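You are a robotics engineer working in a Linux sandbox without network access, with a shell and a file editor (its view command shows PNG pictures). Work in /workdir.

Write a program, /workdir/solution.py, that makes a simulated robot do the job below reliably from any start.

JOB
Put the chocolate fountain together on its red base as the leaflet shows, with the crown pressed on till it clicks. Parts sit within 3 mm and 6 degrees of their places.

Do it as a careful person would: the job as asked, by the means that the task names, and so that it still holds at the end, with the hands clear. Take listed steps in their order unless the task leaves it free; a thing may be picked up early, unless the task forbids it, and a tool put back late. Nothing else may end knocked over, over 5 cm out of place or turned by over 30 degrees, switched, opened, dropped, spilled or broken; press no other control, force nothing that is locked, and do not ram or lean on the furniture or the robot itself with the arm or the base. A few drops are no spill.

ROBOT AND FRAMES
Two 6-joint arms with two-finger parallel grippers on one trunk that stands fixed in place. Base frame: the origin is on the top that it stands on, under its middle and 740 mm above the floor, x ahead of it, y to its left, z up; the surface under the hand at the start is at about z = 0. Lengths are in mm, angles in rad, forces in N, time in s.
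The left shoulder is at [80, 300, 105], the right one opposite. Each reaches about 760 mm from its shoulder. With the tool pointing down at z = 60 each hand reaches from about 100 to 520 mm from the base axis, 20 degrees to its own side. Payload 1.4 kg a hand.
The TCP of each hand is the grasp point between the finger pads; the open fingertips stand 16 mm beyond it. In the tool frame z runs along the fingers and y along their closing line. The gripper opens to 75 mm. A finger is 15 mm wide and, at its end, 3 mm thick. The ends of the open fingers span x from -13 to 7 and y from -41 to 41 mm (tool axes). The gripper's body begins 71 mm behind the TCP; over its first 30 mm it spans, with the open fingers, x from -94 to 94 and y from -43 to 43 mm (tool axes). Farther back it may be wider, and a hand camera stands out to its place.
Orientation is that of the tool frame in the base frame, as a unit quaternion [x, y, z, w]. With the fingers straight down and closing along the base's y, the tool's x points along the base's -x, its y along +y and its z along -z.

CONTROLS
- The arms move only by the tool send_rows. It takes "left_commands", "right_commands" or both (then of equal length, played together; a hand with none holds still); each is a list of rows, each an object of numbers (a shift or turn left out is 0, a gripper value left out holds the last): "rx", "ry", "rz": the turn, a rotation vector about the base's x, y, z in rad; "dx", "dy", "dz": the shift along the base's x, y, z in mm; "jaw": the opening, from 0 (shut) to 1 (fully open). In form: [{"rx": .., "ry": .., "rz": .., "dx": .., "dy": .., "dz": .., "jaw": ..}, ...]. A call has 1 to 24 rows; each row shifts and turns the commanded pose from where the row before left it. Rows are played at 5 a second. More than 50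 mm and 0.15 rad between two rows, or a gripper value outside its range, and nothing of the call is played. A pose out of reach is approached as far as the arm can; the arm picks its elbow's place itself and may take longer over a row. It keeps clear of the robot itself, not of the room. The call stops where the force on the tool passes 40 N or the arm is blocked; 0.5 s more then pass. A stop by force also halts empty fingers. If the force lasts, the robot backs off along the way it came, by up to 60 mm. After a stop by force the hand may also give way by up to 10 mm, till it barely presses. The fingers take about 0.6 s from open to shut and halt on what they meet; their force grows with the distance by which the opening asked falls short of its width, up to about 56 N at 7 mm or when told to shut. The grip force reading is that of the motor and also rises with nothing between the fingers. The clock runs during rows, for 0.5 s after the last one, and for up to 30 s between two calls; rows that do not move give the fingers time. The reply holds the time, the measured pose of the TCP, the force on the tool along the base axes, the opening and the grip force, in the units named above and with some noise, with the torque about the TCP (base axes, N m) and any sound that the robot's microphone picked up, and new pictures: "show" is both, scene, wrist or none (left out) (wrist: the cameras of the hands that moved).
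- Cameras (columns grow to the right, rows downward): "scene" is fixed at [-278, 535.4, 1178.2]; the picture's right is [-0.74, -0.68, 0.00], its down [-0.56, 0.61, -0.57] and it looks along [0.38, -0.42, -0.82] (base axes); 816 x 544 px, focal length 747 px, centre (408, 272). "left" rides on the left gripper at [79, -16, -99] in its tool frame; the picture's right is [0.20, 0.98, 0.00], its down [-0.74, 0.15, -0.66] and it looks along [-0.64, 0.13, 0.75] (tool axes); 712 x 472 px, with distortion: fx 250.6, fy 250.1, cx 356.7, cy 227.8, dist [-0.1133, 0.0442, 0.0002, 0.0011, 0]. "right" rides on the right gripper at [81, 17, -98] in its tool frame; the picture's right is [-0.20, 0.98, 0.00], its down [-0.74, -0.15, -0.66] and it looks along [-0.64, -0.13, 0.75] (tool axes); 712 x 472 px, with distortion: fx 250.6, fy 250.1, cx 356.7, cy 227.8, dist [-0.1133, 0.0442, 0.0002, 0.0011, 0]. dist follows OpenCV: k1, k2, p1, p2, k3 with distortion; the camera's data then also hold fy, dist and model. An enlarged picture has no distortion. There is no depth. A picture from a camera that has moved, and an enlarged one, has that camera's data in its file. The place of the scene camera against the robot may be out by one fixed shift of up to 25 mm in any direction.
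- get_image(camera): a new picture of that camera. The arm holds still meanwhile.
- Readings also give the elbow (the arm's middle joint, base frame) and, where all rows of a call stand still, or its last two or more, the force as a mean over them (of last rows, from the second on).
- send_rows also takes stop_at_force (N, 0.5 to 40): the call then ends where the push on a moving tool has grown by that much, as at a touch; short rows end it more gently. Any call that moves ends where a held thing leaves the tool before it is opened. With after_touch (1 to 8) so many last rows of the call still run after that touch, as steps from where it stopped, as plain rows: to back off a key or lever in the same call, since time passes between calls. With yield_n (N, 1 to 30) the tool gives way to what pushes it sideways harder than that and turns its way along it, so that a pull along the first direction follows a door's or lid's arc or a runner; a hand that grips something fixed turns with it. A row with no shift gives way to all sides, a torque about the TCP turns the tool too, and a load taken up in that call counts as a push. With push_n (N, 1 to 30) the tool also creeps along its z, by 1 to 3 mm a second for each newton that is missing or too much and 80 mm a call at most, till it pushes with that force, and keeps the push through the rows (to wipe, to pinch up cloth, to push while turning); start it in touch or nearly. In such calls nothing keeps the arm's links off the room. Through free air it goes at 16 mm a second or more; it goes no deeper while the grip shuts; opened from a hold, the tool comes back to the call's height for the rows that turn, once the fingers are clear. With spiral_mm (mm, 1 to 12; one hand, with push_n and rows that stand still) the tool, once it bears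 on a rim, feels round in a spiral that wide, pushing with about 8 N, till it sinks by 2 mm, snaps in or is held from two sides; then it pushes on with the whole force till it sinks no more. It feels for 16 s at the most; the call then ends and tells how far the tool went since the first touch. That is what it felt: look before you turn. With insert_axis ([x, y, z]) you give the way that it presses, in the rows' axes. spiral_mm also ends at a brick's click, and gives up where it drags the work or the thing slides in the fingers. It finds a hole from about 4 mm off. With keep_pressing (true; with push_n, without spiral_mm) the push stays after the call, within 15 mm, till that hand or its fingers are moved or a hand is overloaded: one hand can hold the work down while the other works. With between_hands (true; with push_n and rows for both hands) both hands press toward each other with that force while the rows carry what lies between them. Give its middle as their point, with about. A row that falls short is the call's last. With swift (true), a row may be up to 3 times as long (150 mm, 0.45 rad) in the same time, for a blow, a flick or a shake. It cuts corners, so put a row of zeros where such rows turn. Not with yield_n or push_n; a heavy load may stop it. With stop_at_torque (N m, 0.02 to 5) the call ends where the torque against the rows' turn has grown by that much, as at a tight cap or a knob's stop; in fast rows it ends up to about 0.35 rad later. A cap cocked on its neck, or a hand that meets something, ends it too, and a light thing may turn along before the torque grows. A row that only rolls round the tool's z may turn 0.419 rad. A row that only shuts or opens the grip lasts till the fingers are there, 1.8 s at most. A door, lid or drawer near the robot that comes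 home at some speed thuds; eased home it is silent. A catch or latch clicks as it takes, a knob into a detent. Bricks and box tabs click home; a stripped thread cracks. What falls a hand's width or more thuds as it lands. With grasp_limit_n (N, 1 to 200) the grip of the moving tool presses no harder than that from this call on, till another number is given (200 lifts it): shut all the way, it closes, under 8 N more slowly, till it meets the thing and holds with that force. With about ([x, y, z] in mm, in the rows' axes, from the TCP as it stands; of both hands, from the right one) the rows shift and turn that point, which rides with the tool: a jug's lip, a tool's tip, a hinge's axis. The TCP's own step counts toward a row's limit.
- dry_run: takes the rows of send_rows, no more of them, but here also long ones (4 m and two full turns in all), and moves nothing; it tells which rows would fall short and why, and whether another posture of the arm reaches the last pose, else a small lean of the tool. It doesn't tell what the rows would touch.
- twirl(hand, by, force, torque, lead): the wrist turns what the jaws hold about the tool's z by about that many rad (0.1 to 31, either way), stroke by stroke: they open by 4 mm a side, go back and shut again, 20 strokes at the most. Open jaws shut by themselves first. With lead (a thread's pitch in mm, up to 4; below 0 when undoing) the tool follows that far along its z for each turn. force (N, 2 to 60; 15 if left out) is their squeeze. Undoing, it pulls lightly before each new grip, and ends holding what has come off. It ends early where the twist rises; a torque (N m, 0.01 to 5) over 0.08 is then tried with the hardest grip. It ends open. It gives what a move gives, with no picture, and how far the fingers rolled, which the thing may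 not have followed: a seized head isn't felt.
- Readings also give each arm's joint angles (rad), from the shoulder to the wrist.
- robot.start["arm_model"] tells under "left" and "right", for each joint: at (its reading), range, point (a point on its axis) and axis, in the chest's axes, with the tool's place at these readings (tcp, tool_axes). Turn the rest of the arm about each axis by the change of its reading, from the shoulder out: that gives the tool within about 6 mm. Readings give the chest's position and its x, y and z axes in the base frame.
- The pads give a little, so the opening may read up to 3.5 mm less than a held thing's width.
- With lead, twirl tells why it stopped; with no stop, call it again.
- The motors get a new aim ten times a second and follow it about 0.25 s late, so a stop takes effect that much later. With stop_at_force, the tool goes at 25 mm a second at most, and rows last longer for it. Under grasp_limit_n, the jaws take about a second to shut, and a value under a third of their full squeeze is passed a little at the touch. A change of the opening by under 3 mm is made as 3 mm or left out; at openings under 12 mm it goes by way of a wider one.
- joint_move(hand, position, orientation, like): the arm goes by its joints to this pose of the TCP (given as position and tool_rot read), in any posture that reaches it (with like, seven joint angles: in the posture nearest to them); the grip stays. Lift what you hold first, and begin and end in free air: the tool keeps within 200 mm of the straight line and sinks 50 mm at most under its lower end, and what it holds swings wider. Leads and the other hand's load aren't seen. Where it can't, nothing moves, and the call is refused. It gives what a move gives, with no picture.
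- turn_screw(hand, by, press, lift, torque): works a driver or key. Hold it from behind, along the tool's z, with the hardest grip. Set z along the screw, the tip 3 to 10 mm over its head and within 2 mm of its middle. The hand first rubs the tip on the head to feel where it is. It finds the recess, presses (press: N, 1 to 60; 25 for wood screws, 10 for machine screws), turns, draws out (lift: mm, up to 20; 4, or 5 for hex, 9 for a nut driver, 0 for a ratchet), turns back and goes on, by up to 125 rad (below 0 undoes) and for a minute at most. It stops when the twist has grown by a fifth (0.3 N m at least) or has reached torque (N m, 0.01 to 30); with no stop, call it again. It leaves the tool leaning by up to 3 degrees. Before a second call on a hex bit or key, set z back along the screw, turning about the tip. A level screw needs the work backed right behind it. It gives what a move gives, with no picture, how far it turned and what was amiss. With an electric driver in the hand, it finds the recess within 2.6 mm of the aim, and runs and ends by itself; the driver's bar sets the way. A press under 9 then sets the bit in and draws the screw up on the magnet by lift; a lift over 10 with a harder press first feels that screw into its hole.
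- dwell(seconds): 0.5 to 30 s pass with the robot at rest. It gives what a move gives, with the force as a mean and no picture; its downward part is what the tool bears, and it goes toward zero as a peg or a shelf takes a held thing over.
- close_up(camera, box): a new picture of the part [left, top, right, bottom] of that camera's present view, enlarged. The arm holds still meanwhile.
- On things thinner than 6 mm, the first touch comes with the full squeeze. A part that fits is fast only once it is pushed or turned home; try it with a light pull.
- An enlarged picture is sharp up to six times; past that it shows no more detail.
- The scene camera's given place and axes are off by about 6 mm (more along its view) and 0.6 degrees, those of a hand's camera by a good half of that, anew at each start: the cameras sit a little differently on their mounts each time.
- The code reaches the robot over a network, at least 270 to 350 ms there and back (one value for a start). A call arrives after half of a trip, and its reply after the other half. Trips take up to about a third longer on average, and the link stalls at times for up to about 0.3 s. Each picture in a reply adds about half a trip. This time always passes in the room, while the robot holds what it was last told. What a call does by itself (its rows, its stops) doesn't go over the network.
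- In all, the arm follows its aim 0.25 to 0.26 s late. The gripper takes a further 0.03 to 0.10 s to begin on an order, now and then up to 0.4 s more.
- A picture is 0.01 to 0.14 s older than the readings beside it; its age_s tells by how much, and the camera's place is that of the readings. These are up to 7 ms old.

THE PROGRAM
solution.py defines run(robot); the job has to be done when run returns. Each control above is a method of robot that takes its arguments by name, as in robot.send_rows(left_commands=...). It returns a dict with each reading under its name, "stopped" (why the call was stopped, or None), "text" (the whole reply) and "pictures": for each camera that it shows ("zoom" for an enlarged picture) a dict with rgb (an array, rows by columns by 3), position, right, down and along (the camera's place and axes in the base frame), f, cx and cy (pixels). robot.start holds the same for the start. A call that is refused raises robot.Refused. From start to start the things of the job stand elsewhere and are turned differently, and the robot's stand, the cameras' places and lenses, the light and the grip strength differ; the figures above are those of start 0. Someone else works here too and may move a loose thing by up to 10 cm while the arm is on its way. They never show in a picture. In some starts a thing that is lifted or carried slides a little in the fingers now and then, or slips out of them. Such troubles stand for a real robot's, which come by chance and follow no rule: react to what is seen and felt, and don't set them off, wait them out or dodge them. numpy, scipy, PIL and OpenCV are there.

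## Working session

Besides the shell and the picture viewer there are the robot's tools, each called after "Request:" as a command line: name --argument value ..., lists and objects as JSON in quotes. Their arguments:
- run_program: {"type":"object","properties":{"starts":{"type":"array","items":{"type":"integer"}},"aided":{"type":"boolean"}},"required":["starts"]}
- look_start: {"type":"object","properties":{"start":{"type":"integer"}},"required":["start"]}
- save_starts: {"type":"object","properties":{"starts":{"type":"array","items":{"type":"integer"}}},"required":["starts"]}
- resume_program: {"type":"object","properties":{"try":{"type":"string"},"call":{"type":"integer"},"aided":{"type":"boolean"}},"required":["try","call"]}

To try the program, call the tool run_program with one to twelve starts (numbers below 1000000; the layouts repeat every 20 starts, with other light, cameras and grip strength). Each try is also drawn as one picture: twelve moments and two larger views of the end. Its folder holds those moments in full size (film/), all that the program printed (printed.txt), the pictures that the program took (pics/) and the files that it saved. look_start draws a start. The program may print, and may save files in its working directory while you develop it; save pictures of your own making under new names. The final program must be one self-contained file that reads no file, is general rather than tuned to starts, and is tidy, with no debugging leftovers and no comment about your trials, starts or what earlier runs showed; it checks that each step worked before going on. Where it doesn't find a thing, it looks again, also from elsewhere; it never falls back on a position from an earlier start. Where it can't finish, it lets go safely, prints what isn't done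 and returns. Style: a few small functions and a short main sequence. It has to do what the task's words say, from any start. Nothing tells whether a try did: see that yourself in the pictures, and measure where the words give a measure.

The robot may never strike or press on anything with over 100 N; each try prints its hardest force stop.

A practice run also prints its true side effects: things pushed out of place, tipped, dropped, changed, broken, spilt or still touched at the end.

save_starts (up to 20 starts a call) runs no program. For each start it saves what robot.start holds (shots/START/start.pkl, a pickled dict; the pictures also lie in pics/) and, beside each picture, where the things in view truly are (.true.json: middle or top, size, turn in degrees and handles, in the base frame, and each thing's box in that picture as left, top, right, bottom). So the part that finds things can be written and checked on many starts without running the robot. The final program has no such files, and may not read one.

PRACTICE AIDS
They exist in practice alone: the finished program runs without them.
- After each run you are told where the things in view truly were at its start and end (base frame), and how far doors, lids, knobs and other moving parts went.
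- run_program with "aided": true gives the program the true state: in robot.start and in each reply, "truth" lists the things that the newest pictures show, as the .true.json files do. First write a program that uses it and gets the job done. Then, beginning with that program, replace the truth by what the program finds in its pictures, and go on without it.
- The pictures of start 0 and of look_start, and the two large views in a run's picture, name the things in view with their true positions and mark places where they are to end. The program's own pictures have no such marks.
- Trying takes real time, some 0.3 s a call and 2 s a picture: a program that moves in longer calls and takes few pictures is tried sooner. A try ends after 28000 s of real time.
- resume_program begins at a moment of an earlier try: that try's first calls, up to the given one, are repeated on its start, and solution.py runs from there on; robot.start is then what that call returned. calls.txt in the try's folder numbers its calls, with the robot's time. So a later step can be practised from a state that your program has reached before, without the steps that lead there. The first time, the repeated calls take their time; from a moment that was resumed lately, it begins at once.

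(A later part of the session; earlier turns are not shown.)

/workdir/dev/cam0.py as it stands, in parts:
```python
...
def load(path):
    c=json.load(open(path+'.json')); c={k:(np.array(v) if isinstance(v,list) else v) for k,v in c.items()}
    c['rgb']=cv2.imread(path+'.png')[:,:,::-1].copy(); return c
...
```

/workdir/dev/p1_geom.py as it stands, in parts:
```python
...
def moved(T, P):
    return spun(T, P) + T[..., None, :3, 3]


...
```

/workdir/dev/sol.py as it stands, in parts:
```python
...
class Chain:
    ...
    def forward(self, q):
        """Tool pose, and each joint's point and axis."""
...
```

```bash
cd /workdir/dev; cat p2_view.py p4_world.py
```

```text
# ---------------------------------------------------------------- pictures

class View:
    """One picture, with the camera's lens and what is measured in it."""

    def __init__(self, picture):
        self.rgb = picture["rgb"]
        self.image = cv2.GaussianBlur(22 * np.sqrt(self.rgb.astype(np.float32) + 12), (0, 0), 0.8)
        self.focal = np.array([picture["f"], picture.get("fy", picture["f"])])
        self.centre = np.array([picture["cx"], picture["cy"]])
        self.distortion = picture.get("dist", np.zeros(5))
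        self.size = np.array(self.rgb.shape[1::-1])
        axes = np.column_stack([picture["right"], picture["down"], picture["along"]])
        self.given = frame(Rotation.from_matrix(axes).as_matrix(), picture["position"])
        self.maps = {}

    def project(self, P):
        k1, k2, p1, p2, _ = self.distortion
        depth = np.maximum(P[..., 2], 1.0)
        a, b = P[..., 0] / depth, P[..., 1] / depth
        r2 = np.minimum(a * a + b * b, 4)
        gain = 1 + r2 * (k1 + k2 * r2) + 2 * (p1 * b + p2 * a)
        return np.stack([a * gain + p2 * r2, b * gain + p1 * r2], -1) * self.focal + self.centre

    def trace(self, P, D):
        """Pixels of outline points given in the camera's frame, and the normals there."""
        uv = self.project(P)
        along = unit(self.project(P + 0.05 * D) - uv)
        return uv, along[..., ::-1] * [-1, 1]

    def inside(self, uv):
        return ((uv > 3) & (uv < self.size - 4)).all(-1)

    def box(self, P):
        """A box in the picture's proportions round points given in the camera's frame."""
        uv = np.clip(self.project(P), 0, self.size)
        low, high = uv.min(0) - 9, uv.max(0) + 9
        half = self.size / 2 * np.clip(((high - low) / self.size).max(), 1 / 5, 1)
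        middle = np.clip((low + high) / 2, half, self.size - half)
        return [int(round(x)) for x in (*(middle - half), *(middle + half))]

    def pixels(self, uv):
        ij = np.clip(np.round(uv), 0, self.size - 1).astype(int)
        return ij[..., 1], ij[..., 0]

    def sample(self, uv):
        return cv2.remap(self.image, uv.astype(np.float32), None, cv2.INTER_LINEAR, borderMode=cv2.BORDER_REPLICATE)

    def colour(self, name):
        if name not in self.maps:
            r, g, b = np.moveaxis(cv2.GaussianBlur(self.rgb.astype(np.float32), (0, 0), 1.2) + 4, 2, 0)
            self.maps["red"] = np.clip(2 * (r / (g + b) - 0.95), 0, 1)
            self.maps["pale"] = np.clip(2 - np.abs(np.log(r / g)) / 0.11, 0, 1) * np.clip(g / 30 - 1, 0, 1)
            self.maps["dark"] = np.clip(2 - g / 70, 0, 1)
        return self.maps[name]

    def edge_map(self, slack):
        """For 8 directions: how much of an edge lies within slack pixels, beyond what clutter would give."""
        if slack not in self.maps:
            gx, gy = (cv2.Sobel(self.image, -1, *d, scale=1 / 8) for d in ((1, 0), (0, 1)))
            xx, yy, xy = (gx * gx).sum(2), (gy * gy).sum(2), (gx * gy).sum(2)
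            slope, angle = np.sqrt(xx + yy), np.arctan2(2 * xy, xx - yy)
            ridge = np.clip(2 * slope / (cv2.blur(slope, (7, 7)) + 1) - 1.6, 0, 1) * slope / (slope + 4)
            disc = cv2.getStructuringElement(cv2.MORPH_ELLIPSE, (2 * slack + 1,) * 2)
            layers = []
            for k in range(8):
                layer = cv2.dilate(ridge * np.clip(2 * np.cos(angle - k * np.pi / 4) - 0.8, 0, 1), disc)
                layer = cv2.GaussianBlur(layer, (0, 0), 0.5 + slack / 2)
                layers.append(layer - 0.7 * cv2.blur(layer, (12 * slack + 19,) * 2))
            self.maps[slack] = np.stack(layers, -1)
        return self.maps[slack]

    def tint(self, shape, T, P, size=0.7):
        """Share of the shape's own colour along its outline drawn at another size, for one pose or many."""
        uv = self.project(moved(T, size * P[::3] + (1 - size) * shape.middle))
        return (self.colour(shape.colour)[self.pixels(uv)] * self.inside(uv)).mean(-1)

    def likeness(self, shape, T, outline, slack):
        """Rough score of an outline at many poses."""
        P, D, W = outline
        uv, n = self.trace(moved(T, P), spun(T, D))
        direction = np.round(np.arctan2(n[..., 1], n[..., 0]) * 8 / np.pi).astype(int) % 8
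        edges = self.edge_map(slack)[(*self.pixels(uv), direction)] * self.inside(uv)
        return edges @ W / W.sum() + 0.3 * np.minimum(self.tint(shape, T, P), 0.6)

    def nearest_edges(self, uv, n, reach):
        """Offset along n of the best colour step near each pixel, and how clear that step is."""
        s = 0.5 * np.arange(-int(2 * reach) - 3, int(2 * reach) + 4)
        across, along = uv[:, None] + s[:, None] * n[:, None], n[:, None, ::-1] * [1, -1]
        left, mid, right = (self.sample(across + k * along) for k in (-2, 0, 2))
        mean = (left + mid + right) / 3
        step = np.linalg.norm(mean[:, 2:] - mean[:, :-2], axis=2)
        askew = np.linalg.norm(right - left, axis=2)[:, 2:-2] / 4
        low, top, high, s = step[:, :-2], step[:, 1:-1], step[:, 2:], s[2:-2]
        clear = top ** 2 / (top ** 2 + 12 + 8 * askew ** 2) * ((top >= low) & (top > high))
        best = np.arange(len(uv)), (clear * top ** 0.25 * np.exp(-(s / reach) ** 2)).argmax(1)
        shift = 0.25 * (high - low)[best] / np.maximum((2 * top - low - high)[best], 1e-6)
        return s[best[1]] + shift.clip(-0.5, 0.5), clear[best]


def visible_outline(view, shape, T, others, spacing=5):
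    """Outline of a shape at pose T in the camera's frame, without what is hidden; also the share that shows."""
    eye = inv(T)[:3, 3]
    P, D, W = shape.outline(eye, spacing * np.linalg.norm(eye - shape.middle) / view.focal[0])
    shows = ~shape.hides(eye, P)
    whole, seen = W[shows].sum(), moved(T, P)
    shows &= view.inside(view.project(seen)) & (seen[:, 2] > 20)
    for solid, place in others:
        back = inv(place)
        shows[shows] = ~solid.hides(back[:3, 3], moved(back, seen[shows]))
    return (P[shows], D[shows], W[shows]), W[shows].sum() / max(whole, 1)


def thinned(outline, count):
    keep = np.unique(np.linspace(0, len(outline[0]) - 1, count).astype(int))
    return tuple(a[keep] for a in outline)


def pixel_rates(view, T, outline):
    """Pixels and normals of an outline, and how far it moves along them for each component of a twist."""
    P = moved(T, outline[0])
    uv, n = view.trace(P, spun(T, outline[1]))
    G = np.stack([((view.project(P + 0.05 * e) - uv) * n).sum(1) / 0.05 for e in np.eye(3)], 1)
    return uv, n, np.hstack([G, np.cross(P - T[:3, 3], G)])


def rough_guesses(view, shape, T, cov, outline):
    """A few likely twists of the pose T, from random trials drawn ever closer round the best ones."""
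    outline = thinned(outline, 110)
    rates = pixel_rates(view, T, outline)[2]
    motion, prior = rates.T @ rates / len(rates), np.linalg.inv(cov)
    blur = 2 * np.sqrt(np.trace(motion @ cov))
    guesses, random = np.zeros((1, 6)), np.random.default_rng(0)
    while blur > 0.8:
        count = 2500 if blur > 16 else 600
        root = np.linalg.cholesky(np.linalg.inv(0.7 * prior + motion / blur ** 2))
        trials = np.resize(guesses, (count, 6)) + random.normal(size=(count, 6)) @ root.T
        trials[:len(guesses)] = guesses
        score = view.likeness(shape, nudged(T, trials), outline, 4 if blur > 8 else 2 if blur > 2.5 else 1)
        score -= 0.002 * ((trials @ prior) * trials).sum(1)
        guesses, blur = trials[np.argsort(-score)[:12]], min(blur * 0.55, 15) if blur < 60 else blur * 0.4
    distinct = [guesses[0]]
    for guess in [*guesses[1:], np.zeros(6)]:
        if min(np.abs(rates @ (guess - other)).mean() for other in distinct) > 1.0:
            distinct.append(guess)
    return distinct[:3]


class Fit:
    """A shape's pose in the camera's frame, drawn onto the picture's edges from a first guess."""

    def __init__(self, view, shape, T, cov, others, twist):
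        prior, self.quality, self.merit = np.linalg.inv(cov), 0.0, -1.0
        scale = view.focal[0] / np.linalg.norm(moved(T, shape.middle[None]))
        grain = np.hypot(0.6, 0.15 * scale)
        for k, reach in enumerate(grain * np.array([6, 5, 4, 3, 3, 2.5, 2.5])):
            self.pose = nudged(T, twist)
            if k in (0, 3):
                outline, self.share = visible_outline(view, shape, self.pose, others, 4)
            if len(outline[0]) < 10:
                return
            uv, n, rates = pixel_rates(view, self.pose, outline)
            offset, clear = view.nearest_edges(uv, n, reach)
            weight = outline[2] * clear / (1 + (offset / (0.45 * reach)) ** 2) ** 2
            trust = weight * min(1, 50 / outline[2].sum()) / (0.8 * grain) ** 2
            self.information = rates.T @ (rates * trust[:, None])
            twist = twist + np.linalg.solve(self.information + prior, rates.T @ (trust * offset) - prior @ twist)
        self.pose, self.support = nudged(T, twist), weight.sum()
        self.tint = view.tint(shape, self.pose, outline[0])
        self.quality = self.support / outline[2].sum()
        self.surprise = twist @ prior @ twist
        self.merit = self.quality + 0.3 * min(self.tint, 0.4) - 0.004 * self.surprise
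        self.likeness = self.quality + 0.5 * min(self.tint - shape.tint, 0)

    def good(self):
        return self.quality > 0.3 and self.support > 8 and self.surprise < 40


def best_fit(view, shape, T, cov, others):
    """The best fit near pose T, or None if the shape is not in view there."""
    outline, _ = visible_outline(view, shape, T, others)
    if outline[2].sum() < 12:
        return None
    fits = [Fit(view, shape, T, cov, others, twist) for twist in rough_guesses(view, shape, T, cov, outline)]
    return max(fits, key=lambda fit: fit.merit)


def likely_places(view, camera, shape, height, count=4):
    """Poses in the work area at which the shape, upright at that height, best matches the picture."""
    eye, back = camera[:3, 3], inv(camera)
    poses, scores = [np.zeros((0, 4, 4))], [[]]
    for far in np.arange(max(70, shape.radius + 20), 520, 4.0):
        a = np.arange(-np.pi, np.pi, 3.5 / far)
        places = np.column_stack([eye[0] - far * np.cos(a), eye[1] - far * np.sin(a), height + 0 * a])
        middle = moved(back, places + shape.middle)
        ok = view.inside(view.project(middle)) & (middle[:, 2] > 40) & in_work_area(places)
        for yaw in shape.turns if ok.any() else []:
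            local = np.array([far * np.cos(yaw), -far * np.sin(yaw), eye[2] - height])
            P, D, W = shape.outline(local, 4 * np.linalg.norm(local) / view.focal[0])
            shows = ~shape.hides(local, P)
            poses.append(frame(turn((a[ok, None] + yaw) * UP), places[ok]))
            scores.append(view.likeness(shape, back @ poses[-1], thinned((P[shows], D[shows], W[shows]), 70), 2))
    poses, best = np.concatenate(poses)[np.argsort(-np.concatenate(scores))], []
    while len(poses) and len(best) < count:
        best.append(poses[0])
        poses = poses[np.linalg.norm(poses[:, :3, 3] - poses[0, :3, 3], axis=1) > 30]
    return best


def in_work_area(P):
    return ((P[..., :2] > WORK_AREA[0]) & (P[..., :2] < WORK_AREA[1])).all(-1)



# ---------------------------------------------------------------- what is where

Offer = namedtuple("Offer", "score part pose")


class Part:
    """A part's shape and its pose: in the base frame, or in the tool frame of the arm that holds it."""

    def __init__(self, name, shape, floor=TRAY_FLOOR, pose=None):
        self.name, self.shape, self.floor, self.pose = name, shape, floor, pose
        self.holder = self.index = self.carrier = self.origin = None
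        self.floor_doubt, self.covered, self.clicked = 0.3, False, False

    @property
    def place(self):
        return self.holder.hand @ self.pose if self.holder else self.pose

    def rides_on(self, other):
        return self is other or self.carrier is not None and self.carrier.rides_on(other)


class World:
    """The filter. For each arm it holds joint offsets, a shift and the camera's mount; for each part a pose."""
    ARM_DOUBT = np.r_[0.7 * DEG, [1.3 * DEG] * 2, [2.5 * DEG] * 3, [5.0] * 3, [4.0] * 3, [0.3 * DEG] * 3]

    def __init__(self, robot, parts):
        self.robot, self.parts, self.base = robot, parts, parts[0]
        self.arms = [Arm(robot, side, np.arange(15) + 15 * k) for k, side in enumerate(("left", "right"))]
        for k, part in enumerate(parts):
            part.index = np.arange(6) + 30 + 6 * k
        self.cov = np.diag(np.r_[self.ARM_DOUBT, self.ARM_DOUBT, np.ones(6 * len(parts))] ** 2)

    def known(self):
        return [part for part in self.parts if part.pose is not None]

    def missing(self):
        return [part for part in self.parts if part.pose is None]

    def stack(self):
        return [part for part in self.known() if part.rides_on(self.base)]

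    def forget(self, part):
        """A part has gone from where it was; it may now be on the tray or on the table beside it."""
        part.pose = part.holder = part.carrier = None
        part.floor, part.floor_doubt = TRAY_FLOOR / 2, TRAY_FLOOR / 2

    def other(self, arm):
        return self.arms[arm is self.arms[0]]

    def shake(self, part, sigma):
        """Allow for a part having moved by about sigma in its own axes, together with all that it carries."""
        root = np.zeros((len(self.cov), 6))
        for rider in self.known():
            if rider.rides_on(part):
                root[rider.index] = lever((rider.pose - part.pose)[:3, 3], part.pose[:3, :3]) * sigma
        self.cov = self.cov + root @ root.T

    def put(self, part, pose, sigma, holder=None, carrier=None):
        """Set a part's pose anew; it shares the error of its carrier."""
        part.pose, part.holder, part.carrier = pose, holder, carrier
        change = np.eye(len(self.cov))
        change[part.index] = 0
        if carrier:
            change[np.ix_(part.index, carrier.index)] = lever((pose - carrier.pose)[:3, 3])
        self.cov = change @ self.cov @ change.T
        self.shake(part, sigma)

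    def influence(self, arm, part, T):
        """How each state moves a pose T that the arm's camera sees: of a part, or of the hand's own fingers."""
        S, seen = np.zeros((6, len(self.cov))), arm.mount[:3, :3].T
        S[:, arm.index[9:]] = -lever(T[:3, 3], seen)
        if part is None:
            return S
        to_camera = lever(np.zeros(3), arm.camera[:3, :3].T)
        S[:, part.index] = to_camera @ lever(np.zeros(3), part.holder.hand[:3, :3]) if part.holder else to_camera
        for mover, sign in ((arm, -1), (part.holder, 1)):
            if mover:
                J = mover.chain.jacobian(mover.q + mover.offsets, part.place[:3, 3] - mover.shift)[1]
                S[:, mover.index[:9]] += sign * to_camera @ np.hstack([J, np.eye(6, 3)])
        return S

    def correct(self, change):
        for arm in self.arms:
            d = change[arm.index]
            arm.offsets, arm.shift, arm.mount = arm.offsets + d[:6], arm.shift + d[6:9], nudged(arm.mount, d[9:])
        for part in self.known():
            part.pose = nudged(part.pose, change[part.index])

    def seen_pose(self, arm, part):
        return inv(arm.mount) if part is None else inv(arm.camera) @ part.place

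    def blockers(self, arm, part):
        """Everything else that may hide a part, or the fingers, with its pose in the camera's frame."""
        solids = [(other.shape, self.seen_pose(arm, other)) for other in self.known() if other is not part]
        for owner in self.arms if part else []:
            margin = 6 if owner is not arm else 0.7 if part is arm.load else 2
            solids += [(hull, inv(arm.camera) @ owner.hand) for hull in Fingers(owner.opening).solids(margin)]
        return solids

    def expect(self, arm, part):
        """A part's pose as the camera should see it, how the states move it, and its covariance."""
        T = self.seen_pose(arm, part)
        S = self.influence(arm, part, T)
        blur, depth = 0.05 + np.linalg.norm(T[:3, 3]) ** 2 / 3e5, np.r_[0.007 * T[:3, 3], 0, 0, 0]
        noise = np.diag([blur] * 3 + [0.1 * DEG] * 3) ** 2 + np.outer(depth, depth) * (part is not None)
        return T, S, S @ self.cov @ S.T + noise

    def fit(self, arm, view, part):
        T, _, cov = self.expect(arm, part)
        shape = Fingers(arm.opening) if part is None else part.shape
        return best_fit(view, shape, T, cov, self.blockers(arm, part))

    def accept(self, arm, part, fit):
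        T, S, cov = self.expect(arm, part)
        gain = self.cov @ S.T
        self.correct(gain @ np.linalg.solve(cov, twist_between(T, fit.pose)))
        self.cov = self.cov - gain @ np.linalg.solve(np.eye(6) + fit.information @ cov, fit.information) @ gain.T
        self.cov = (self.cov + self.cov.T) / 2

    def picture(self, arm, points=None):
        """A new picture from an arm's camera; given points, it is enlarged to hold just those."""
        if points is None:
            picture = self.robot.get_image(camera=arm.side)["pictures"][arm.side]
        else:
            box = arm.lens.box(moved(inv(arm.camera), points))
            picture = self.robot.close_up(camera=arm.side, box=box)["pictures"]["zoom"]
        view = View(picture)
        arm.reading = view.given @ inv(arm.given_mount)
        for each in self.arms:
            way, index = np.minimum(each.travelled, 1.0) ** 0.7, each.index[:9]
            drift = np.r_[(0.01 + 0.1 * way.max() + 0.25 * way) * DEG, [0.03 + 0.8 * way.max()] * 3]
            self.cov[index, index] += drift ** 2
            each.travelled = np.zeros(6)
        return view

    def measure(self, arm, view, part):
        """Fit one part, or the fingers, and take the fit in if it is good."""
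        fit = self.fit(arm, view, part)
        if fit is None or not fit.good():
            return None
        self.accept(arm, part, fit)
        return fit

    def observe(self, arm, view, parts=None):
        """Measure these parts, or all that are near, the largest in the picture first. Returns the good fits."""
        def extent(part):
            T = self.seen_pose(arm, part)
            return visible_outline(view, part.shape, T, [], 12)[0][2].sum() * (np.linalg.norm(T[:3, 3]) < 520)
        sizes = {part: extent(part) for part in parts or self.known() if not part.covered}
        order = sorted((part for part in sizes if sizes[part] > 4), key=sizes.get, reverse=True)
        fits = {part: self.measure(arm, view, part) for part in order}
        return {part: fit for part, fit in fits.items() if fit}

    def seek(self, arm, view, part, sigma):
        """Measure a part that may have moved by about sigma. Nothing changes unless it is found."""
        cov = self.cov
        self.shake(part, sigma)
        found = self.measure(arm, view, part)
        self.cov = self.cov if found else cov
        return bool(found)

    def forget_absent(self, arm, view, seen):
        """Forget the loose parts that should be in plain view, but aren't among those seen nor close by."""
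        for part in self.known():
            T = self.seen_pose(arm, part)
            loose = not (part in seen or part.holder or part.rides_on(self.base)) and np.linalg.norm(T[:3, 3]) < 330
            if loose and visible_outline(view, part.shape, T, self.blockers(arm, part))[1] > 0.8:
                if not self.seek(arm, view, part, spread(8, 1, 0.5, part.shape.loose_yaw)):
                    self.forget(part)

    def find_stack(self, arm, view):
        """Search a picture for a fountain that has been moved, by its basin or else its bare base."""
        stack = self.stack()
        probe, poses, cov = stack[:2][-1], [part.pose for part in stack], self.cov
        for pose in likely_places(view, arm.camera, probe.shape, probe.pose[2, 3]):
            shift = frame(p=(pose - probe.pose)[:3, 3])
            for part in stack:
                part.pose = shift @ part.pose
            self.shake(self.base, spread(10, 0.3, 0.1))
            fit = self.fit(arm, view, probe)
            if fit and fit.good() and fit.likeness > 0.45:
                self.accept(arm, probe, fit)
                return True
            self.cov = cov
            for part, old in zip(stack, poses):
                part.pose = old
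        return False

    def vacant(self, part, pose):
        return all(np.linalg.norm((other.pose - pose)[:2, 3]) > 0.7 * (other.shape.radius + part.shape.radius)
                   for other in self.known() if other is not part and not other.holder)

    def stand(self, arm, part, pose):
        """Put a part where a search with this arm's camera found it."""
        slack = 6 + 500 * np.sqrt(np.diag(self.cov)[arm.index[3]])
        self.put(part, pose, spread(slack, part.floor_doubt, 0.1, part.shape.loose_yaw))

    def try_place(self, arm, view, part, pose):
        """The fit of an unplaced part, were it standing about there, and the pose that this would give it."""
        cov = self.cov
        self.stand(arm, part, pose)
        fit = self.fit(arm, view, part)
        part.pose, self.cov = None, cov
        if fit and fit.quality > 0.2 and fit.share > 0.55:
            return Offer(fit.likeness, part, upright(arm.camera @ fit.pose, part.floor))

    def discover(self, arm, view):
        """Search a picture for the parts whose place is unknown, and confirm each match in an enlarged one."""
        def wanted():
            return {part.shape: part for part in self.missing()[::-1]}
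        offers = [self.try_place(arm, view, part, pose) for part in wanted().values()
                  for pose in likely_places(view, arm.camera, part.shape, part.floor) if self.vacant(part, pose)]
        offers = sorted((offer for offer in offers if offer and offer.score > 0.3), key=lambda offer: -offer.score)
        while offers:
            spot = offers[0].pose
            rivals = [offer for offer in offers if np.linalg.norm((offer.pose - spot)[:3, 3]) < 25]
            offers = [offer for offer in offers if np.linalg.norm((offer.pose - spot)[:3, 3]) >= 25]
            rivals = {offer.part.shape: offer.pose for offer in rivals[::-1]}
            if any(shape in TIERS for shape in rivals):
                rivals = {shape: spot for shape in TIERS} | rivals
            rivals = {wanted()[shape]: pose for shape, pose in rivals.items() if shape in wanted()}
            if any(self.vacant(part, pose) for part, pose in rivals.items()):
                self.confirm(arm, rivals)

    def confirm(self, arm, rivals):
        """Decide in an enlarged picture which of these parts, if any, stands at its supposed pose."""
        view = self.picture(arm, np.vstack([moved(pose, part.shape.skin()) for part, pose in rivals.items()]))
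        offers = [self.try_place(arm, view, part, pose) for part, pose in rivals.items()]
        best = max(filter(None, offers), key=lambda offer: offer.score, default=None)
        if best and best.score > 0.42 and self.vacant(best.part, best.pose):
            self.stand(arm, best.part, best.pose)
            if not self.measure(arm, view, best.part):
                best.part.pose = None
```

```bash
cd /workdir/dev; cat harness.py wrapper.py brief.sh t_sim.py t_blk.py t_probe.py; cat ../solution.py
```

```text
"""dev wrapper: logs calls, fits and snapshots"""
import sys, pickle, time, traceback, os, copy
sys.path.insert(0,'/workdir/dev')
import numpy as np
import sol as S
np.set_printoptions(precision=1,suppress=True,linewidth=220)
LOG=open('log.txt','w'); REC=[]; CALLS=[]; ST=dict(call=0,pic=0,t=0.0)
def say(*a): print(f"[{ST['call']}]",*a,file=LOG,flush=True)
class Spy:
    def __init__(s,r): s._r=r; s.start=r.start; s.Refused=r.Refused
    def __getattr__(s,n):
        f=getattr(s._r,n)
        def g(**k):
            ST['call']+=1; r=f(**k); ST['pic']+=len(r.get('pictures') or {})
            CALLS.append((ST['call'],n,k,{a:b for a,b in r.items() if a!='pictures'}))
            if ST['call']==1: say(list(r))
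            if r.get('stopped'): say('STOPPED',r['stopped'])
            for l in r.get('text','').split('\n'):
                if any(w in l.lower() for w in ('sound','click','thud','heard','slip','left the')): say('TEXT',l)
            return r
        return g
    def __getstate__(s): return {}
    def __setstate__(s,d): s.__dict__['_r']=None
def desc(f): return 'None' if not f or not f.quality else f'q{f.quality:.2f} n{f.support:.0f} t{f.tint:.2f} s{f.surprise:.0f} sh{f.share:.2f}'
def wrap(o,n,before=None,after=None):
    f=getattr(o,n)
    def g(*a,**k):
        c=before(*a,**k) if before else None
        r=f(*a,**k)
        if after: after(r,c,*a,**k)
        return r
    setattr(o,n,g)
def sc(t): return np.asarray(t)*[1,1,1,57.3,57.3,57.3]
def b_fit(W,arm,view,part):
    T,_,cov=W.expect(arm,part); return dict(pic=ST['pic'],call=ST['call'],name=part.name if part else 'fingers',shape=part.shape if part else S.Fingers(arm.opening),T0=T,cov=cov,others=W.blockers(arm,part),cam=arm.camera,held=bool(part and part.holder),side=arm.side,q=arm.q,mount=arm.mount)
def a_fit(f,c,W,arm,view,part):
    c['fit']=f; REC.append(c)
    if f and f.quality:
        d=S.twist_between(c['T0'],f.pose); R=arm.camera[:3,:3]; h=S.unit(R[:,2]*[1,1,0]); B=np.array([h,np.cross(S.UP,h),S.UP])@R
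        say(f"    fit p{ST['pic']} {arm.side[0]} {c['name']}{'*' if c['held'] else ''} {desc(f)} {'ok' if f.good() else 'BAD'} d",sc(np.r_[B@d[:3],B@d[3:]]),'sd',np.sqrt(np.diag(B@c['cov'][:3,:3]@B.T)),'at',(arm.camera@f.pose)[:3,3])
wrap(S.World,'fit',b_fit,a_fit)
TR=dict(t=None)
def truth_of(part):
    t=None
    for c in CALLS[::-1][:1]: t=c[3].get('truth')
    if not t: return ''
    key=[k for k in ('base','basin','auger','large','middle','small','sleeve','crown','tower') if k in part.name][0]
    c=[x for x in t if key in x['name'] and 'tray' not in x['name']]
    if not c: return ''
    x=min(c,key=lambda x:np.linalg.norm(np.array(x['centre'])-part.place[:3,3]))
    return f"{key} {x['centre']} z{x['foot_top_z'][0]:.0f} t{x['tilt']}"
def rel(F):
    T=S.inv(F.job.carrier.pose)@F.job.part.place; p=S.inv(F.job.carrier.pose)@F.arm.hand@np.append(F.point,1)
    B=(S.turn(-F.yaw*S.UP)@F.job.carrier.pose[:3,:3])[:2,:2]; H=S.turn(-F.yaw*S.UP)
    l=S.twist_between(F.arm.aim,F.arm.reading)
    return f"h {T[2,3]:.1f} off {B@p[:2]} tilt {B@T[:2,2]*57.3} lag {H@l[:3]} F {H@F.arm.force}"
wrap(S.Fitting,'lower',None,lambda r,c,F,*a:say('  lowered',a,r,rel(F)))
wrap(S.Fitting,'align',None,lambda r,c,F,*a:say('  aligned',a,F.bias if F.bias.any() else '',rel(F)))
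wrap(S.Fitting,'look',lambda F:rel(F).split(' lag')[0],lambda r,c,F:say('  look',c,'->',rel(F).split(' lag')[0],truth_of(F.job.part),truth_of(F.job.carrier)))
wrap(S.Arm,'giving',lambda a,f,p:say('     giving',f[2],'F',a.force) if abs(f[2]) in (2.5,5) else None)
wrap(S.Fitting,'step',None,lambda r,c,F,*a:say('     step',rel(F)))
wrap(S.Fitting,'press',None,lambda r,c,F,*a:say('  PRESS',r,rel(F)))
def a_side(r,c,W,arm,target,across):
    if r is None: say('  NO side view'); return
    e=(r@arm.mount)[:3,3]; d=target-e; say('  side view',arm.side,e,'far %.0f angle %.0f'%(np.hypot(*d[:2]),(np.arctan2(d[1],d[0])-across)*57.3))
wrap(S,'side_view',None,a_side)
wrap(S.Arm,'jaws',None,lambda r,c,arm,*a,**k: say('  jaws',arm.side,a,'->',arm.opening,CALLS[-1][3].get(arm.side+'_grip_force')))
wrap(S,'choose_grasp',None,lambda r,c,W,job: say('plan',job.part.name,r[0].side,np.array(r[1:])*57.3,job.part.pose[:3,3]))
wrap(S,'travel',None,lambda r,c,W,arm,goal,*a: say('  travelled',arm.side,goal[:3,3],'miss',(arm.hand-goal)[:3,3]))
def a_letgo(r,c,F):
    job=F.job
    if job.part.pose is None: say('LEFT',job.part.name,'lost'); return
    T=S.inv(job.carrier.pose)@job.part.pose; say('LEFT',job.part.name,S.seated(job),'rel',T[:3,3],'tilt',T[:2,2]*57.3,'world',job.part.pose[:3,3],job.part.pose[:2,2]*57.3)
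wrap(S,'leave',None,a_letgo)
wrap(S.Fitting,'watch',None,lambda r,c,F:None if r else say('PRINT watch failed'))
wrap(S,'take',None,lambda r,c,W,job,g: say('TAKE',job.part.name,g.arm.opening,job.part.pose[:3,3],job.part.place[:2,2]*57.3))
wrap(S,'check_hold',None,lambda r,c,W,job: say(' HOLD',job.part.holder.opening,job.part.pose[:3,3],job.part.place[:3,3],job.part.place[:2,2]*57.3))
wrap(S,'put_back',lambda *a:say('PUTBACK'))
wrap(S.World,'forget',lambda W,p:say('FORGET',p.name,p.place[:3,3] if p.pose is not None else None))
wrap(S.World,'find_stack',None,lambda r,c,W,*a:say('FINDSTACK',r,W.base.pose[:3,3]))
wrap(S.World,'confirm',lambda W,*a:W.missing(),lambda r,c,W,*a:[say('FOUND',p.name,p.pose[:3,3]) for p in c if p.pose is not None])
def loud(*a): say('PRINT',*a); print(f"[{ST['call']}]",*a)
S.print=loud
def snap(tag,*objs):
    pickle.dump((ST['call'],objs),open(f'snap_{tag}.pkl','wb')); say('SNAP',tag)
def b_assemble(W,job): snap(W.parts.index(job.part),W,ST['jobs'])
wrap(S,'assemble',b_assemble)
def a_leaflet(r,c): ST['jobs']=r[1]
wrap(S,'leaflet',None,a_leaflet)
SHAPES={n:getattr(S,n) for n in 'BASE BASIN AUGER TOWER SLEEVE CROWN LARGE MIDDLE SMALL'.split()}
def restore(path,robot):
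    call,objs=pickle.load(open(path,'rb')); W=objs[0]; W.robot=robot
    for a in W.arms: a.robot=robot
    base,jobs=S.leaflet()
    W.base=W.parts[0]
    for p in W.parts: p.__dict__.setdefault('clicked',False); p.__dict__.setdefault('origin',None)
    for p,n in zip(W.parts,[base]+[j.part for j in jobs]): p.shape=n.shape
    jobs=[j._replace(part=W.parts[k+1],carrier=W.parts[0] if j.carrier is base else W.parts[3]) for k,j in enumerate(jobs)]
    ST['jobs']=jobs; ST['call']=call
    return W,jobs,objs[2:]
def go(robot,main=None):
    t=time.time(); c=time.process_time()
    try: (main or S.run)(Spy(robot))
    except Exception as e:
        say(traceback.format_exc()); print('FAILED',repr(e)[:200])
    finally:
        pickle.dump((REC,CALLS),open('rec.pkl','wb')); print('real',round(time.time()-t),'cpu',round(time.process_time()-c),'pics',ST['pic'])
import sys; sys.path.insert(0,'/workdir/dev')
import harness
def run(robot): harness.go(robot)
#!/bin/bash
# brief.sh RUNDIR : short story of a run
awk '/aligned/{n++} /^\[[0-9]+\] (LEFT)/{print $0, "entries", n; n=0; next} /^\[[0-9]+\] +(FORGET|PRINT|PUTBACK|STOPPED|TEXT|FINDSTACK|NO side|plan|PRESS)/{print} /FOUND/{if(f)print} /plan/{f=1} /Traceback|Error/{print}' $1/log.txt | cut -c1-${2:-150}
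"""kinematic dry run of the whole job on true places"""
from tools import *
import sol as S, sys
from sol import *
OUT=[]; CUR={}
def play(s,aims,jaw=None,rest=1,**o):
    if len(aims): s.aim=s.reading=aims[-1]; s.q=s.chain.solve(s.reading)[0]; CUR['rows']+=len(aims)
    if jaw is not None: s.opening=jaw or CUR['job'].width
S.Arm.play=play
S.World.picture=lambda *a:None
S.World.observe=lambda *a:{}
S.World.shake=lambda *a:None
S.sight=lambda *a:True
S.Fitting.press=lambda F:setattr(F.job.part,'clicked',True)
S.Fitting.thread=lambda F,g,l:F.arm.shove(F.arm.miss(F.pose(F.job.seat),np.zeros(3)))
def sees(W,arm,view): return not arm.load
S.sees_stack=sees
fol=S.Arm.follow
def follow(s,poses,pace=28.):
    W=CUR['W']; name=sys._getframe(1).f_code.co_name; up=sys._getframe(2).f_code.co_name
    if name=='travel':
        gap,room=clearance(W,s,poses,s.opening)
        if gap.min()<8 or room.min()<0: OUT.append(f"{CUR['job'].part.name}/{up}/{s.side[0]} gap {gap.min():.0f}@{gap.argmin()}/{len(gap)} room {room.min():.2f}")
    return fol(s,poses,pace)
S.Arm.follow=follow
sv=S.side_view
def side(*a):
    r=sv(*a)
    if r is None: OUT.append(CUR['job'].part.name+' NO SIDE')
    return r
S.side_view=side
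S.print=lambda *a:OUT.append(f"{CUR['job'].part.name} !{a[0]}")
def trial(st,seed=None):
    start=pickle.load(open(f'/workdir/shots/{st}/start.pkl','rb'))
    class R: pass
    R.start=start; base,jobs=leaflet(); W=World(R,[base]+[j.part for j in jobs]); tr=truth(st); OUT.clear(); CUR.update(W=W,rows=0)
    for p in W.parts:
        k=[i for i,(n,x) in enumerate(tr) if n in p.name][0]; W.put(p,frame(p=tr.pop(k)[1]),spread(1,1,1))
    for a in W.arms: a.aim=a.reading=outlook(a,-35,220,290,45); a.q=a.chain.solve(a.reading)[0]; a.force=np.zeros(3)
    t=time.time(); g=np.random.default_rng(seed); sides=''
    for j in jobs:
        CUR['job']=j
        if seed is not None:
            for _ in range(100):
                a=g.uniform(0,6.3); d=g.uniform(40,100); T=nudged(j.part.pose,np.r_[d*np.cos(a),d*np.sin(a),0,0,0,0])
                if 160<T[0,3]<440 and all(np.linalg.norm((o.pose-T)[:2,3])>o.shape.radius+j.part.shape.radius+25 for o in W.parts if o is not j.part): j.part.pose=T; break
        try: attempt(W,j)
        except Trouble as e: OUT.append(f"{j.part.name} FAIL {e} at {(j.part.origin if j.part.holder else j.part.pose)[:2,3].round()}")
        W.put(j.part,raised(j.carrier.pose,j.seat),spread(1,1,1),carrier=j.carrier)
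        for a in W.arms: a.load=None
    print(st,int(base.pose[1,3]),f"{time.time()-t:.0f}s rows {CUR['rows']}",'; '.join(OUT),flush=True)
if __name__=='__main__':
    for st in eval(sys.argv[1]): trial(st,st if len(sys.argv)>2 else None)
import pickle, numpy as np, sys, os
os.chdir('/tmp'); sys.path.insert(0,'/workdir/dev')
import harness; from harness import S
from scipy.spatial.distance import cdist
def state(run,snap,call):
    W,jobs,_=harness.restore(f'/workdir/runs/{run}/snap_{snap}.pkl',None)
    R,C=pickle.load(open(f'/workdir/runs/{run}/rec.pkl','rb'))
    for c in C:
        if c[0]<=call and 'left_position' in c[3]:
            for a in W.arms: a.read(c[3])
    return W,jobs,C
if __name__=='__main__':
  for run,snap,call in (('015_start115',1,38),('015_start106',5,416)):
    W,jobs,C=state(run,snap,call)
    a=W.arms[1]; o=W.arms[0]
    P,r,n=S.balls(a,a.reading[None],a.q[None],75); P=P[0]; Q,s,_=S.balls(o,o.reading[None],o.q[None],75)
    g=np.linalg.norm(P[:,:2],axis=1)-r; print(run,'mast axis gap',g.min(),g.argmin(),n,P[g.argmin()],'other',(cdist(P,Q[0])-r[:,None]-s).min(), 'limits',a.chain.limits.T.round(2))
    print(a.chain.forward(a.q)[1])
    rows=[c for c in C if c[0]==call][0][2]['right_commands']; print(np.array([[r[k] for k in ('dx','dy','dz','rx','ry','rz')] for r in rows[:10]])*[1,1,1,57,57,57])
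import pickle, re, numpy as np, sol as S, collections
np.set_printoptions(precision=2,suppress=True,linewidth=200)
st=pickle.load(open('/workdir/shots/15/start.pkl','rb'))
D=[]; why=collections.Counter()
for run in ('016_start15','016_start3'):
    out,model=pickle.load(open(f'/workdir/runs/{run}/probe.pkl','rb'))
    ch={s:S.Chain(model[s],S.frame(p=[0,0,105])) for s in model if s in('left','right')}
    for side,way,text in out:
        m=re.search(r'\(row (\d+): ([^;]*); short by ([\d.]+)',text)
        k,w=(int(m[1])-1,re.sub(r' \(1 is.*\)','',m[2])) if m else (len(way),'ok')
        why[w]+=1
        q,miss=ch[side].solve(way)
        D.append((run,side,way,q,miss,k,w,float(m[3]) if m else 0,ch[side]))
print(why); pickle.dump(D,open('/tmp/probe.pkl','wb'))
import sys; sys.path.insert(0,'/workdir/dev')
import numpy as np, pickle, time
import sol as S
def run(robot):
    base,jobs=S.leaflet(); W=S.World(robot,[base])
    for arm in W.arms: arm.follow(S.line(arm.hand,S.frame(S.hold(0.0,45*S.DEG),arm.hand[:3,3]+[10,0,170])))
    for arm in W.arms: S.park(W,arm)
    g=np.random.default_rng(int(time.time()*1000)%100000); out=[]; t0=time.time()
    while time.time()-t0<420:
        arm=W.arms[g.integers(2)]; s=-np.sign(arm.chain.foot[1])
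        if g.random()<0.7: b=g.uniform(-60,60); z=g.uniform(25,230); r0,r1=330,130
        else: b=g.uniform(55,100); z=g.uniform(120,330); r0,r1=(215,400) if g.random()<0.5 else (330,130)
        aside=g.uniform(-65,65); dip=g.uniform(22,65)
        P=[S.swing(arm,s*b*S.DEG,S.frame(S.hold(aside*S.DEG,dip*S.DEG),[r,0,z])) for r in np.linspace(r0,r1,22)]
        first=S.swing(arm,s*min(b,40)*S.DEG,S.frame(S.hold(aside*S.DEG/2,40*S.DEG),[330,0,230]))
        way=[arm.aim,first]+P
        rows=[dict(zip(("dx","dy","dz","rx","ry","rz"),map(float,S.twist_between(a,c)))) for a,c in zip(way,way[1:])]
        try: r=robot.dry_run(**{arm.side+'_commands':rows})
        except robot.Refused as e: r={'text':'REF '+str(e)}
        out.append((arm.side,np.array(way[1:]),r['text']))
    pickle.dump((out,robot.start['arm_model']),open('probe.pkl','wb')); print(len(out)); print(out[0][2][:300])
```

View /workdir/pics/dbg.png

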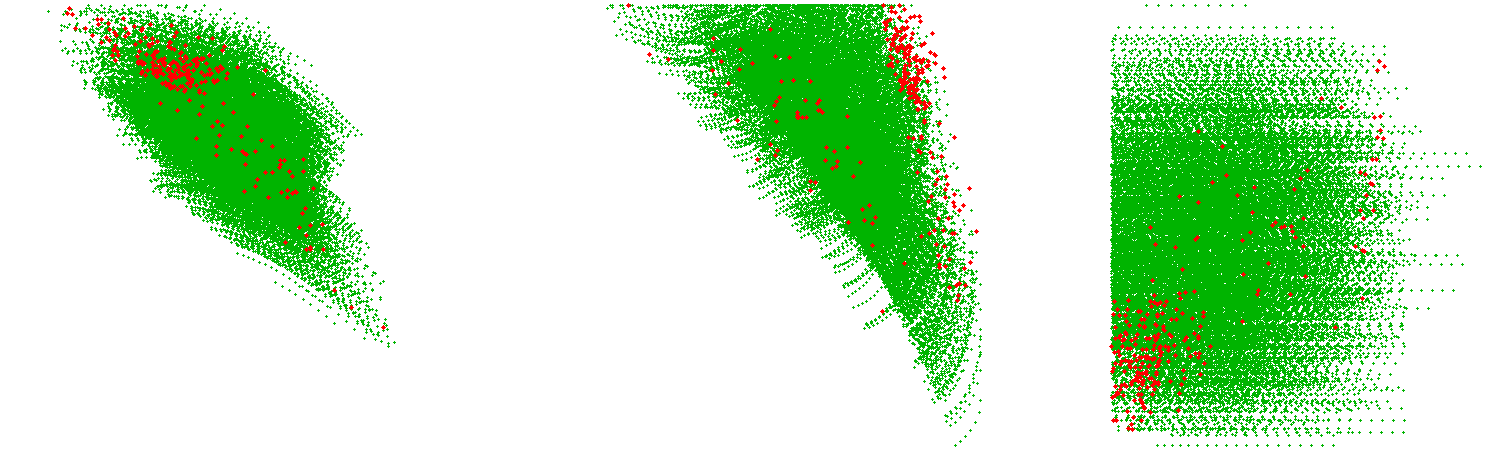

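View /workdir/start0/pics/000_scene.png

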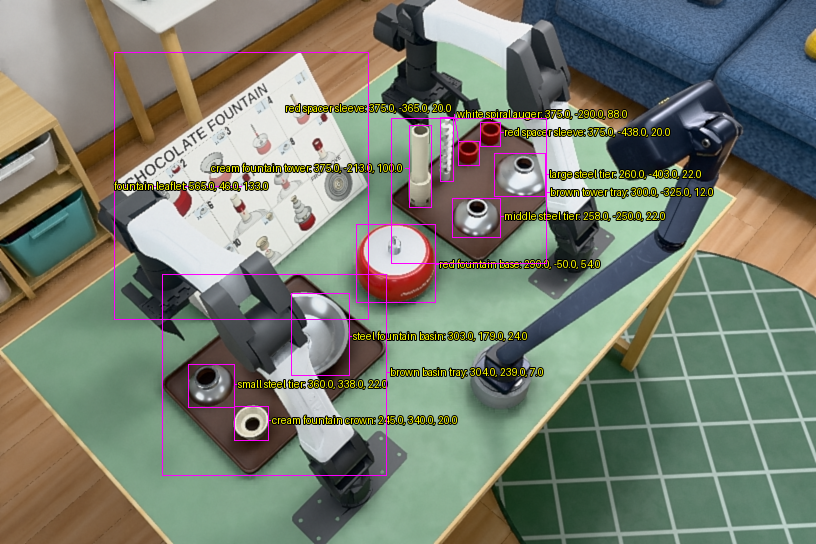

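```bash
cd /workdir/dev; python3 - <<'E'
import pickle, numpy as np, sol as S, collections
np.set_printoptions(precision=0,suppress=True,linewidth=200)
D=pickle.load(open('/tmp/probe.pkl','rb'))
print(len(D), collections.Counter(d[6] for d in D))
ch=D[0][8]; print(ch.points, ch.axes, ch.limits*57.3, ch.foot)
n=0
for run,side,way,q,miss,k,w,short,ch in D:
    if 'body' in w and k<len(way) and k>2:
        T=way[k]; s=1 if side=='left' else -1
        cam=S.moved(T,np.array([[90,-16*s,-112.]]))[0]
        J=ch.forward(q[k])[1]
        r=np.hypot(*(cam-ch.foot)[:2])
        if r>90 and n<50:
            n+=1
            print(side[0],'tcp',T[:3,3]*[1,s,1],'cam',cam*[1,s,1],int(r),'q',q[k]*57.3*[s,1,1,1,1,1],'j4',J[3]*[1,s,1],'j5',J[4]*[1,s,1],short)
E
```

```text
2611 Counter({'ok': 923, "the arm would meet the robot's body": 876, 'joint 4 at its end': 740, 'joint 6 at its end': 45, 'joint 4, 6 at its end': 16, 'joint 3 at its end': 5, "the arm can't take that pose from this posture": 5, 'joint 2 at its end': 1})
[[  60. -300.   64.]
 [  80. -300.  105.]
 [ 191. -299.  345.]
 [ 442. -298.  372.]
 [ 488. -298.  302.]
 [ 452. -298.  263.]] [[ 0.  0.  1.]
 [-0.  1.  0.]
 [-0.  1.  0.]
 [-0.  1.  0.]
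 [-1. -0. -0.]
 [ 0.  0. -1.]] [[-148.  173.]
 [ -88.  118.]
 [   2.  175.]
 [ -88.   88.]
 [   2.  178.]
 [-118.  118.]] [  60. -300.    0.]
r tcp [129. 190.  80.] cam [-15. 205.  79.] 121 q [-110.  -39.  147.   81.  141.  102.] j4 [ 24. 200. 291.] j5 [ 15. 175. 211.] 11.0
l tcp [190. 350.  62.] cam [119. 228.  29.] 92 q [ 47. -38. 158.  79. 153. 111.] j4 [129. 228. 244.] j5 [137. 218. 161.] 8.0
l tcp [188. 245.  69.] cam [ 81. 148.  64.] 152 q [ 70. -25. 145.  80. 140. 115.] j4 [110. 159. 274.] j5 [114. 148. 191.] 5.0
l tcp [ 25.  26. 123.] cam [122. 113. 187.] 196 q [ 92.  -8. 112.  60.  70. -50.] j4 [ 51.  63. 364.] j5 [ 49.   5. 303.] 9.0
r tcp [153. 428.  32.] cam [ 10. 430.  14.] 139 q [ 100.  -12.  149.   68.   35. -118.] j4 [ 31. 474. 224.] j5 [ 30. 478. 140.] 10.0
l tcp [171. 232.  92.] cam [ 51. 150.  95.] 150 q [ 79. -29. 140.  88. 137. 116.] j4 [ 87. 160. 302.] j5 [ 90. 148. 219.] 4.0
l tcp [199. 312.  85.] cam [109. 202.  61.] 109 q [ 56. -36. 150.  84. 149. 111.] j4 [123. 206. 275.] j5 [131. 194. 192.] 8.0
l tcp [143. 188.  78.] cam [153. 331.  58.] 98 q [  -3.  -30.  148.   83.   34. -116.] j4 [192. 308. 270.] j5 [202. 308. 186.] 10.0
l tcp [ 23.  -1. 141.] cam [124.  95. 178.] 214 q [ 87.  -8. 111.  55.  61. -50.] j4 [ 71.  65. 370.] j5 [ 75.   0. 316.] 8.0
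l tcp [ 28.  16. 192.] cam [  6. 157. 163.] 153 q [103. -41. 136.  23. 104.   7.] j4 [ 38. 207. 342.] j5 [ 18. 126. 342.] 6.0
l tcp [ 28.  25. 185.] cam [-81. 118. 165.] 230 q [121. -18. 117.  57. 146.  62.] j4 [-39. 139. 376.] j5 [-73.  82. 324.] 10.0
r tcp [150. 407.  52.] cam [213. 277.  61.] 154 q [  8. -28. 148.  72. 137. 106.] j4 [197. 320. 269.] j5 [220. 324. 188.] 4.0
l tcp [ 13.  18. 223.] cam [ -2. 158. 258.] 155 q [102. -18. 102.  59.  97.  10.] j4 [ 23. 127. 442.] j5 [  7.  53. 406.] 8.0
l tcp [206. 484.  76.] cam [100. 389.  49.] 98 q [-69. -54. 164.  13.  61. -17.] j4 [ 80. 353. 232.] j5 [110. 431. 226.] 7.0
r tcp [171. 384.  49.] cam [206. 244.  46.] 156 q [ -9. -22. 148.  75. 139. 116.] j4 [211. 276. 254.] j5 [222. 274. 171.] 4.0
r tcp [183. 342.  47.] cam [ 74. 423.  98.] 123 q [ 40. -37. 147.  66.  60. -82.] j4 [145. 371. 287.] j5 [179. 400. 216.] 11.0
r tcp [110. -17. 175.] cam [-18.  18. 233.] 293 q [-87.   4.  89.  75. 115.  63.] j4 [ 74.  13. 416.] j5 [ 76. -41. 352.] 4.0
r tcp [181. 251.  31.] cam [152. 384.  81.] 124 q [ -1. -36. 151.  62.  59. -83.] j4 [171. 299. 270.] j5 [216. 298. 199.] 8.0
r tcp [154. 390.  30.] cam [163. 248.  60.] 114 q [ 12. -47. 157.  59. 128.  71.] j4 [136. 315. 259.] j5 [188. 326. 195.] 10.0
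r tcp [200. 248.  57.] cam [ 73. 180.  40.] 120 q [-73. -36. 154.  69. 148.  99.] j4 [ 93. 195. 256.] j5 [102. 166. 177.] 7.0
l tcp [190. 292.  33.] cam [ 86. 192.  20.] 111 q [ 63. -34. 159.  71. 145. 109.] j4 [109. 205. 233.] j5 [117. 188. 151.] 10.0
r tcp [196. 267.  76.] cam [ 88. 171.  70.] 131 q [-63. -34. 147.  78. 143. 104.] j4 [114. 192. 282.] j5 [125. 170. 202.] 4.0
l tcp [184. 262.  66.] cam [ 95. 149.  79.] 155 q [ 58. -30. 145.  79. 134. 110.] j4 [132. 184. 285.] j5 [142. 166. 204.] 11.0
r tcp [228. 288.  74.] cam [113. 374.  55.] 91 q [ 41. -42. 153.  59.  32. -79.] j4 [132. 361. 271.] j5 [171. 395. 204.] 4.0
r tcp [119. -60. 159.] cam [  2.  24. 154.] 281 q [-94.  -6. 114.  33. 129.  37.] j4 [ 43.  59. 351.] j5 [ 38. -19. 319.] 6.0
r tcp [182. 255.  57.] cam [ 77. 163.  94.] 137 q [-49. -40. 148.  68. 126.  82.] j4 [126. 224. 291.] j5 [156. 189. 220.] 9.0
r tcp [233. 257.  62.] cam [100. 204.  40.] 103 q [-54. -56. 161.  43. 144.  53.] j4 [ 92. 256. 246.] j5 [134. 197. 204.] 12.0
l tcp [ 40.  42. 191.] cam [-81. 119. 207.] 229 q [113. -14. 106.  73. 132.  68.] j4 [-18. 113. 411.] j5 [-41.  60. 350.] 4.0
r tcp [113.  11. 171.] cam [-28.  34. 189.] 280 q [-96.  -3. 101.  73. 133.  77.] j4 [ 34.  45. 394.] j5 [ 29.  -6. 328.] 3.0
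l tcp [230. 138.  36.] cam [ 97. 195.  46.] 111 q [ 52. -38. 160.  14. 106.  16.] j4 [119. 224. 234.] j5 [168. 161. 209.] 4.0
r tcp [237. 238.  48.] cam [100. 192.  46.] 115 q [-48. -48. 160.  36. 133.  47.] j4 [109. 245. 247.] j5 [157. 191. 206.] 4.0
r tcp [235. 410.  45.] cam [ 90. 408.  39.] 111 q [ 61. -37. 157.  31.  42. -54.] j4 [110. 389. 244.] j5 [144. 451. 198.] 10.0
r tcp [184. 414.  50.] cam [ 40. 423.  39.] 124 q [ 84. -26. 150.  62.  35. -98.] j4 [ 74. 441. 254.] j5 [ 77. 472. 176.] 8.0
r tcp [172. 217.  54.] cam [ 40. 158.  49.] 143 q [-85. -28. 150.  74. 141. 111.] j4 [ 72. 163. 260.] j5 [ 73. 146. 178.] 3.0
l tcp [141. 402.  86.] cam [188. 265.  81.] 132 q [  1. -33. 145.  86. 141. 112.] j4 [187. 298. 291.] j5 [202. 297. 209.] 9.0
l tcp [162. 219.  41.] cam [147. 363.  43.] 107 q [ -10.  -32.  153.   71.   41. -107.] j4 [179. 322. 253.] j5 [201. 326. 172.] 9.0
l tcp [178. 374.  74.] cam [146. 237.  41.] 106 q [ 34. -31. 153.  85. 151. 118.] j4 [162. 233. 252.] j5 [164. 231. 168.] 11.0
r tcp [192. 346.  52.] cam [171. 205.  78.] 146 q [-14. -36. 148.  67. 131.  88.] j4 [171. 273. 281.] j5 [211. 264. 208.] 3.0
l tcp [242. 226.  62.] cam [101. 209.  36.] 99 q [ 53. -62. 166.  28. 135.  32.] j4 [ 83. 269. 229.] j5 [132. 204. 209.] 11.0
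r tcp [217. 277.  42.] cam [ 97. 198.  29.] 108 q [-54. -47. 161.  53. 146.  74.] j4 [104. 239. 242.] j5 [137. 194. 180.] 10.0
l tcp [197. 271.  67.] cam [118. 391.  47.] 108 q [ -43.  -25.  149.   81.   35. -118.] j4 [166. 399. 257.] j5 [169. 402. 173.] 4.0
l tcp [142. 401.  61.] cam [210. 275.  82.] 152 q [-13. -33. 146.  75. 132. 102.] j4 [182. 329. 286.] j5 [210. 335. 207.] 12.0
r tcp [162. 219.  80.] cam [ 41. 142.  97.] 158 q [-78. -30. 141.  82. 133. 109.] j4 [ 90. 166. 301.] j5 [ 94. 145. 220.] 5.0
l tcp [ 22.  53. 126.] cam [  3. 192. 159.] 121 q [102. -30. 132.  41.  98.  11.] j4 [ 30. 165. 343.] j5 [ 14.  90. 308.] 7.0
l tcp [152. 208.  28.] cam [149. 352.  38.] 103 q [ -0. -35. 156.  65.  43. -98.] j4 [168. 300. 246.] j5 [200. 300. 169.] 9.0
r tcp [139. 403.  44.] cam [146. 263.  78.] 93 q [ 26. -55. 155.  58. 122.  54.] j4 [111. 325. 272.] j5 [168. 353. 217.] 8.0
r tcp [136. 183.  43.] cam [164. 320.  78.] 106 q [-30. -40. 151.  61.  54. -76.] j4 [147. 251. 275.] j5 [190. 226. 208.] 9.0
r tcp [181. 230.  72.] cam [157. 372.  71.] 121 q [  16.  -29.  145.   79.   40. -110.] j4 [194. 338. 281.] j5 [212. 343. 199.] 4.0
r tcp [181. 347.  81.] cam [ 48. 402.  76.] 102 q [  75.  -33.  146.   84.   39. -112.] j4 [ 93. 420. 286.] j5 [ 97. 435. 204.] 12.0
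l tcp [172. 366.  61.] cam [ 31. 391.  80.] 95 q [-70. -44. 150.  70.  47. -84.] j4 [ 91. 385. 286.] j5 [107. 426. 215.] 9.0
```

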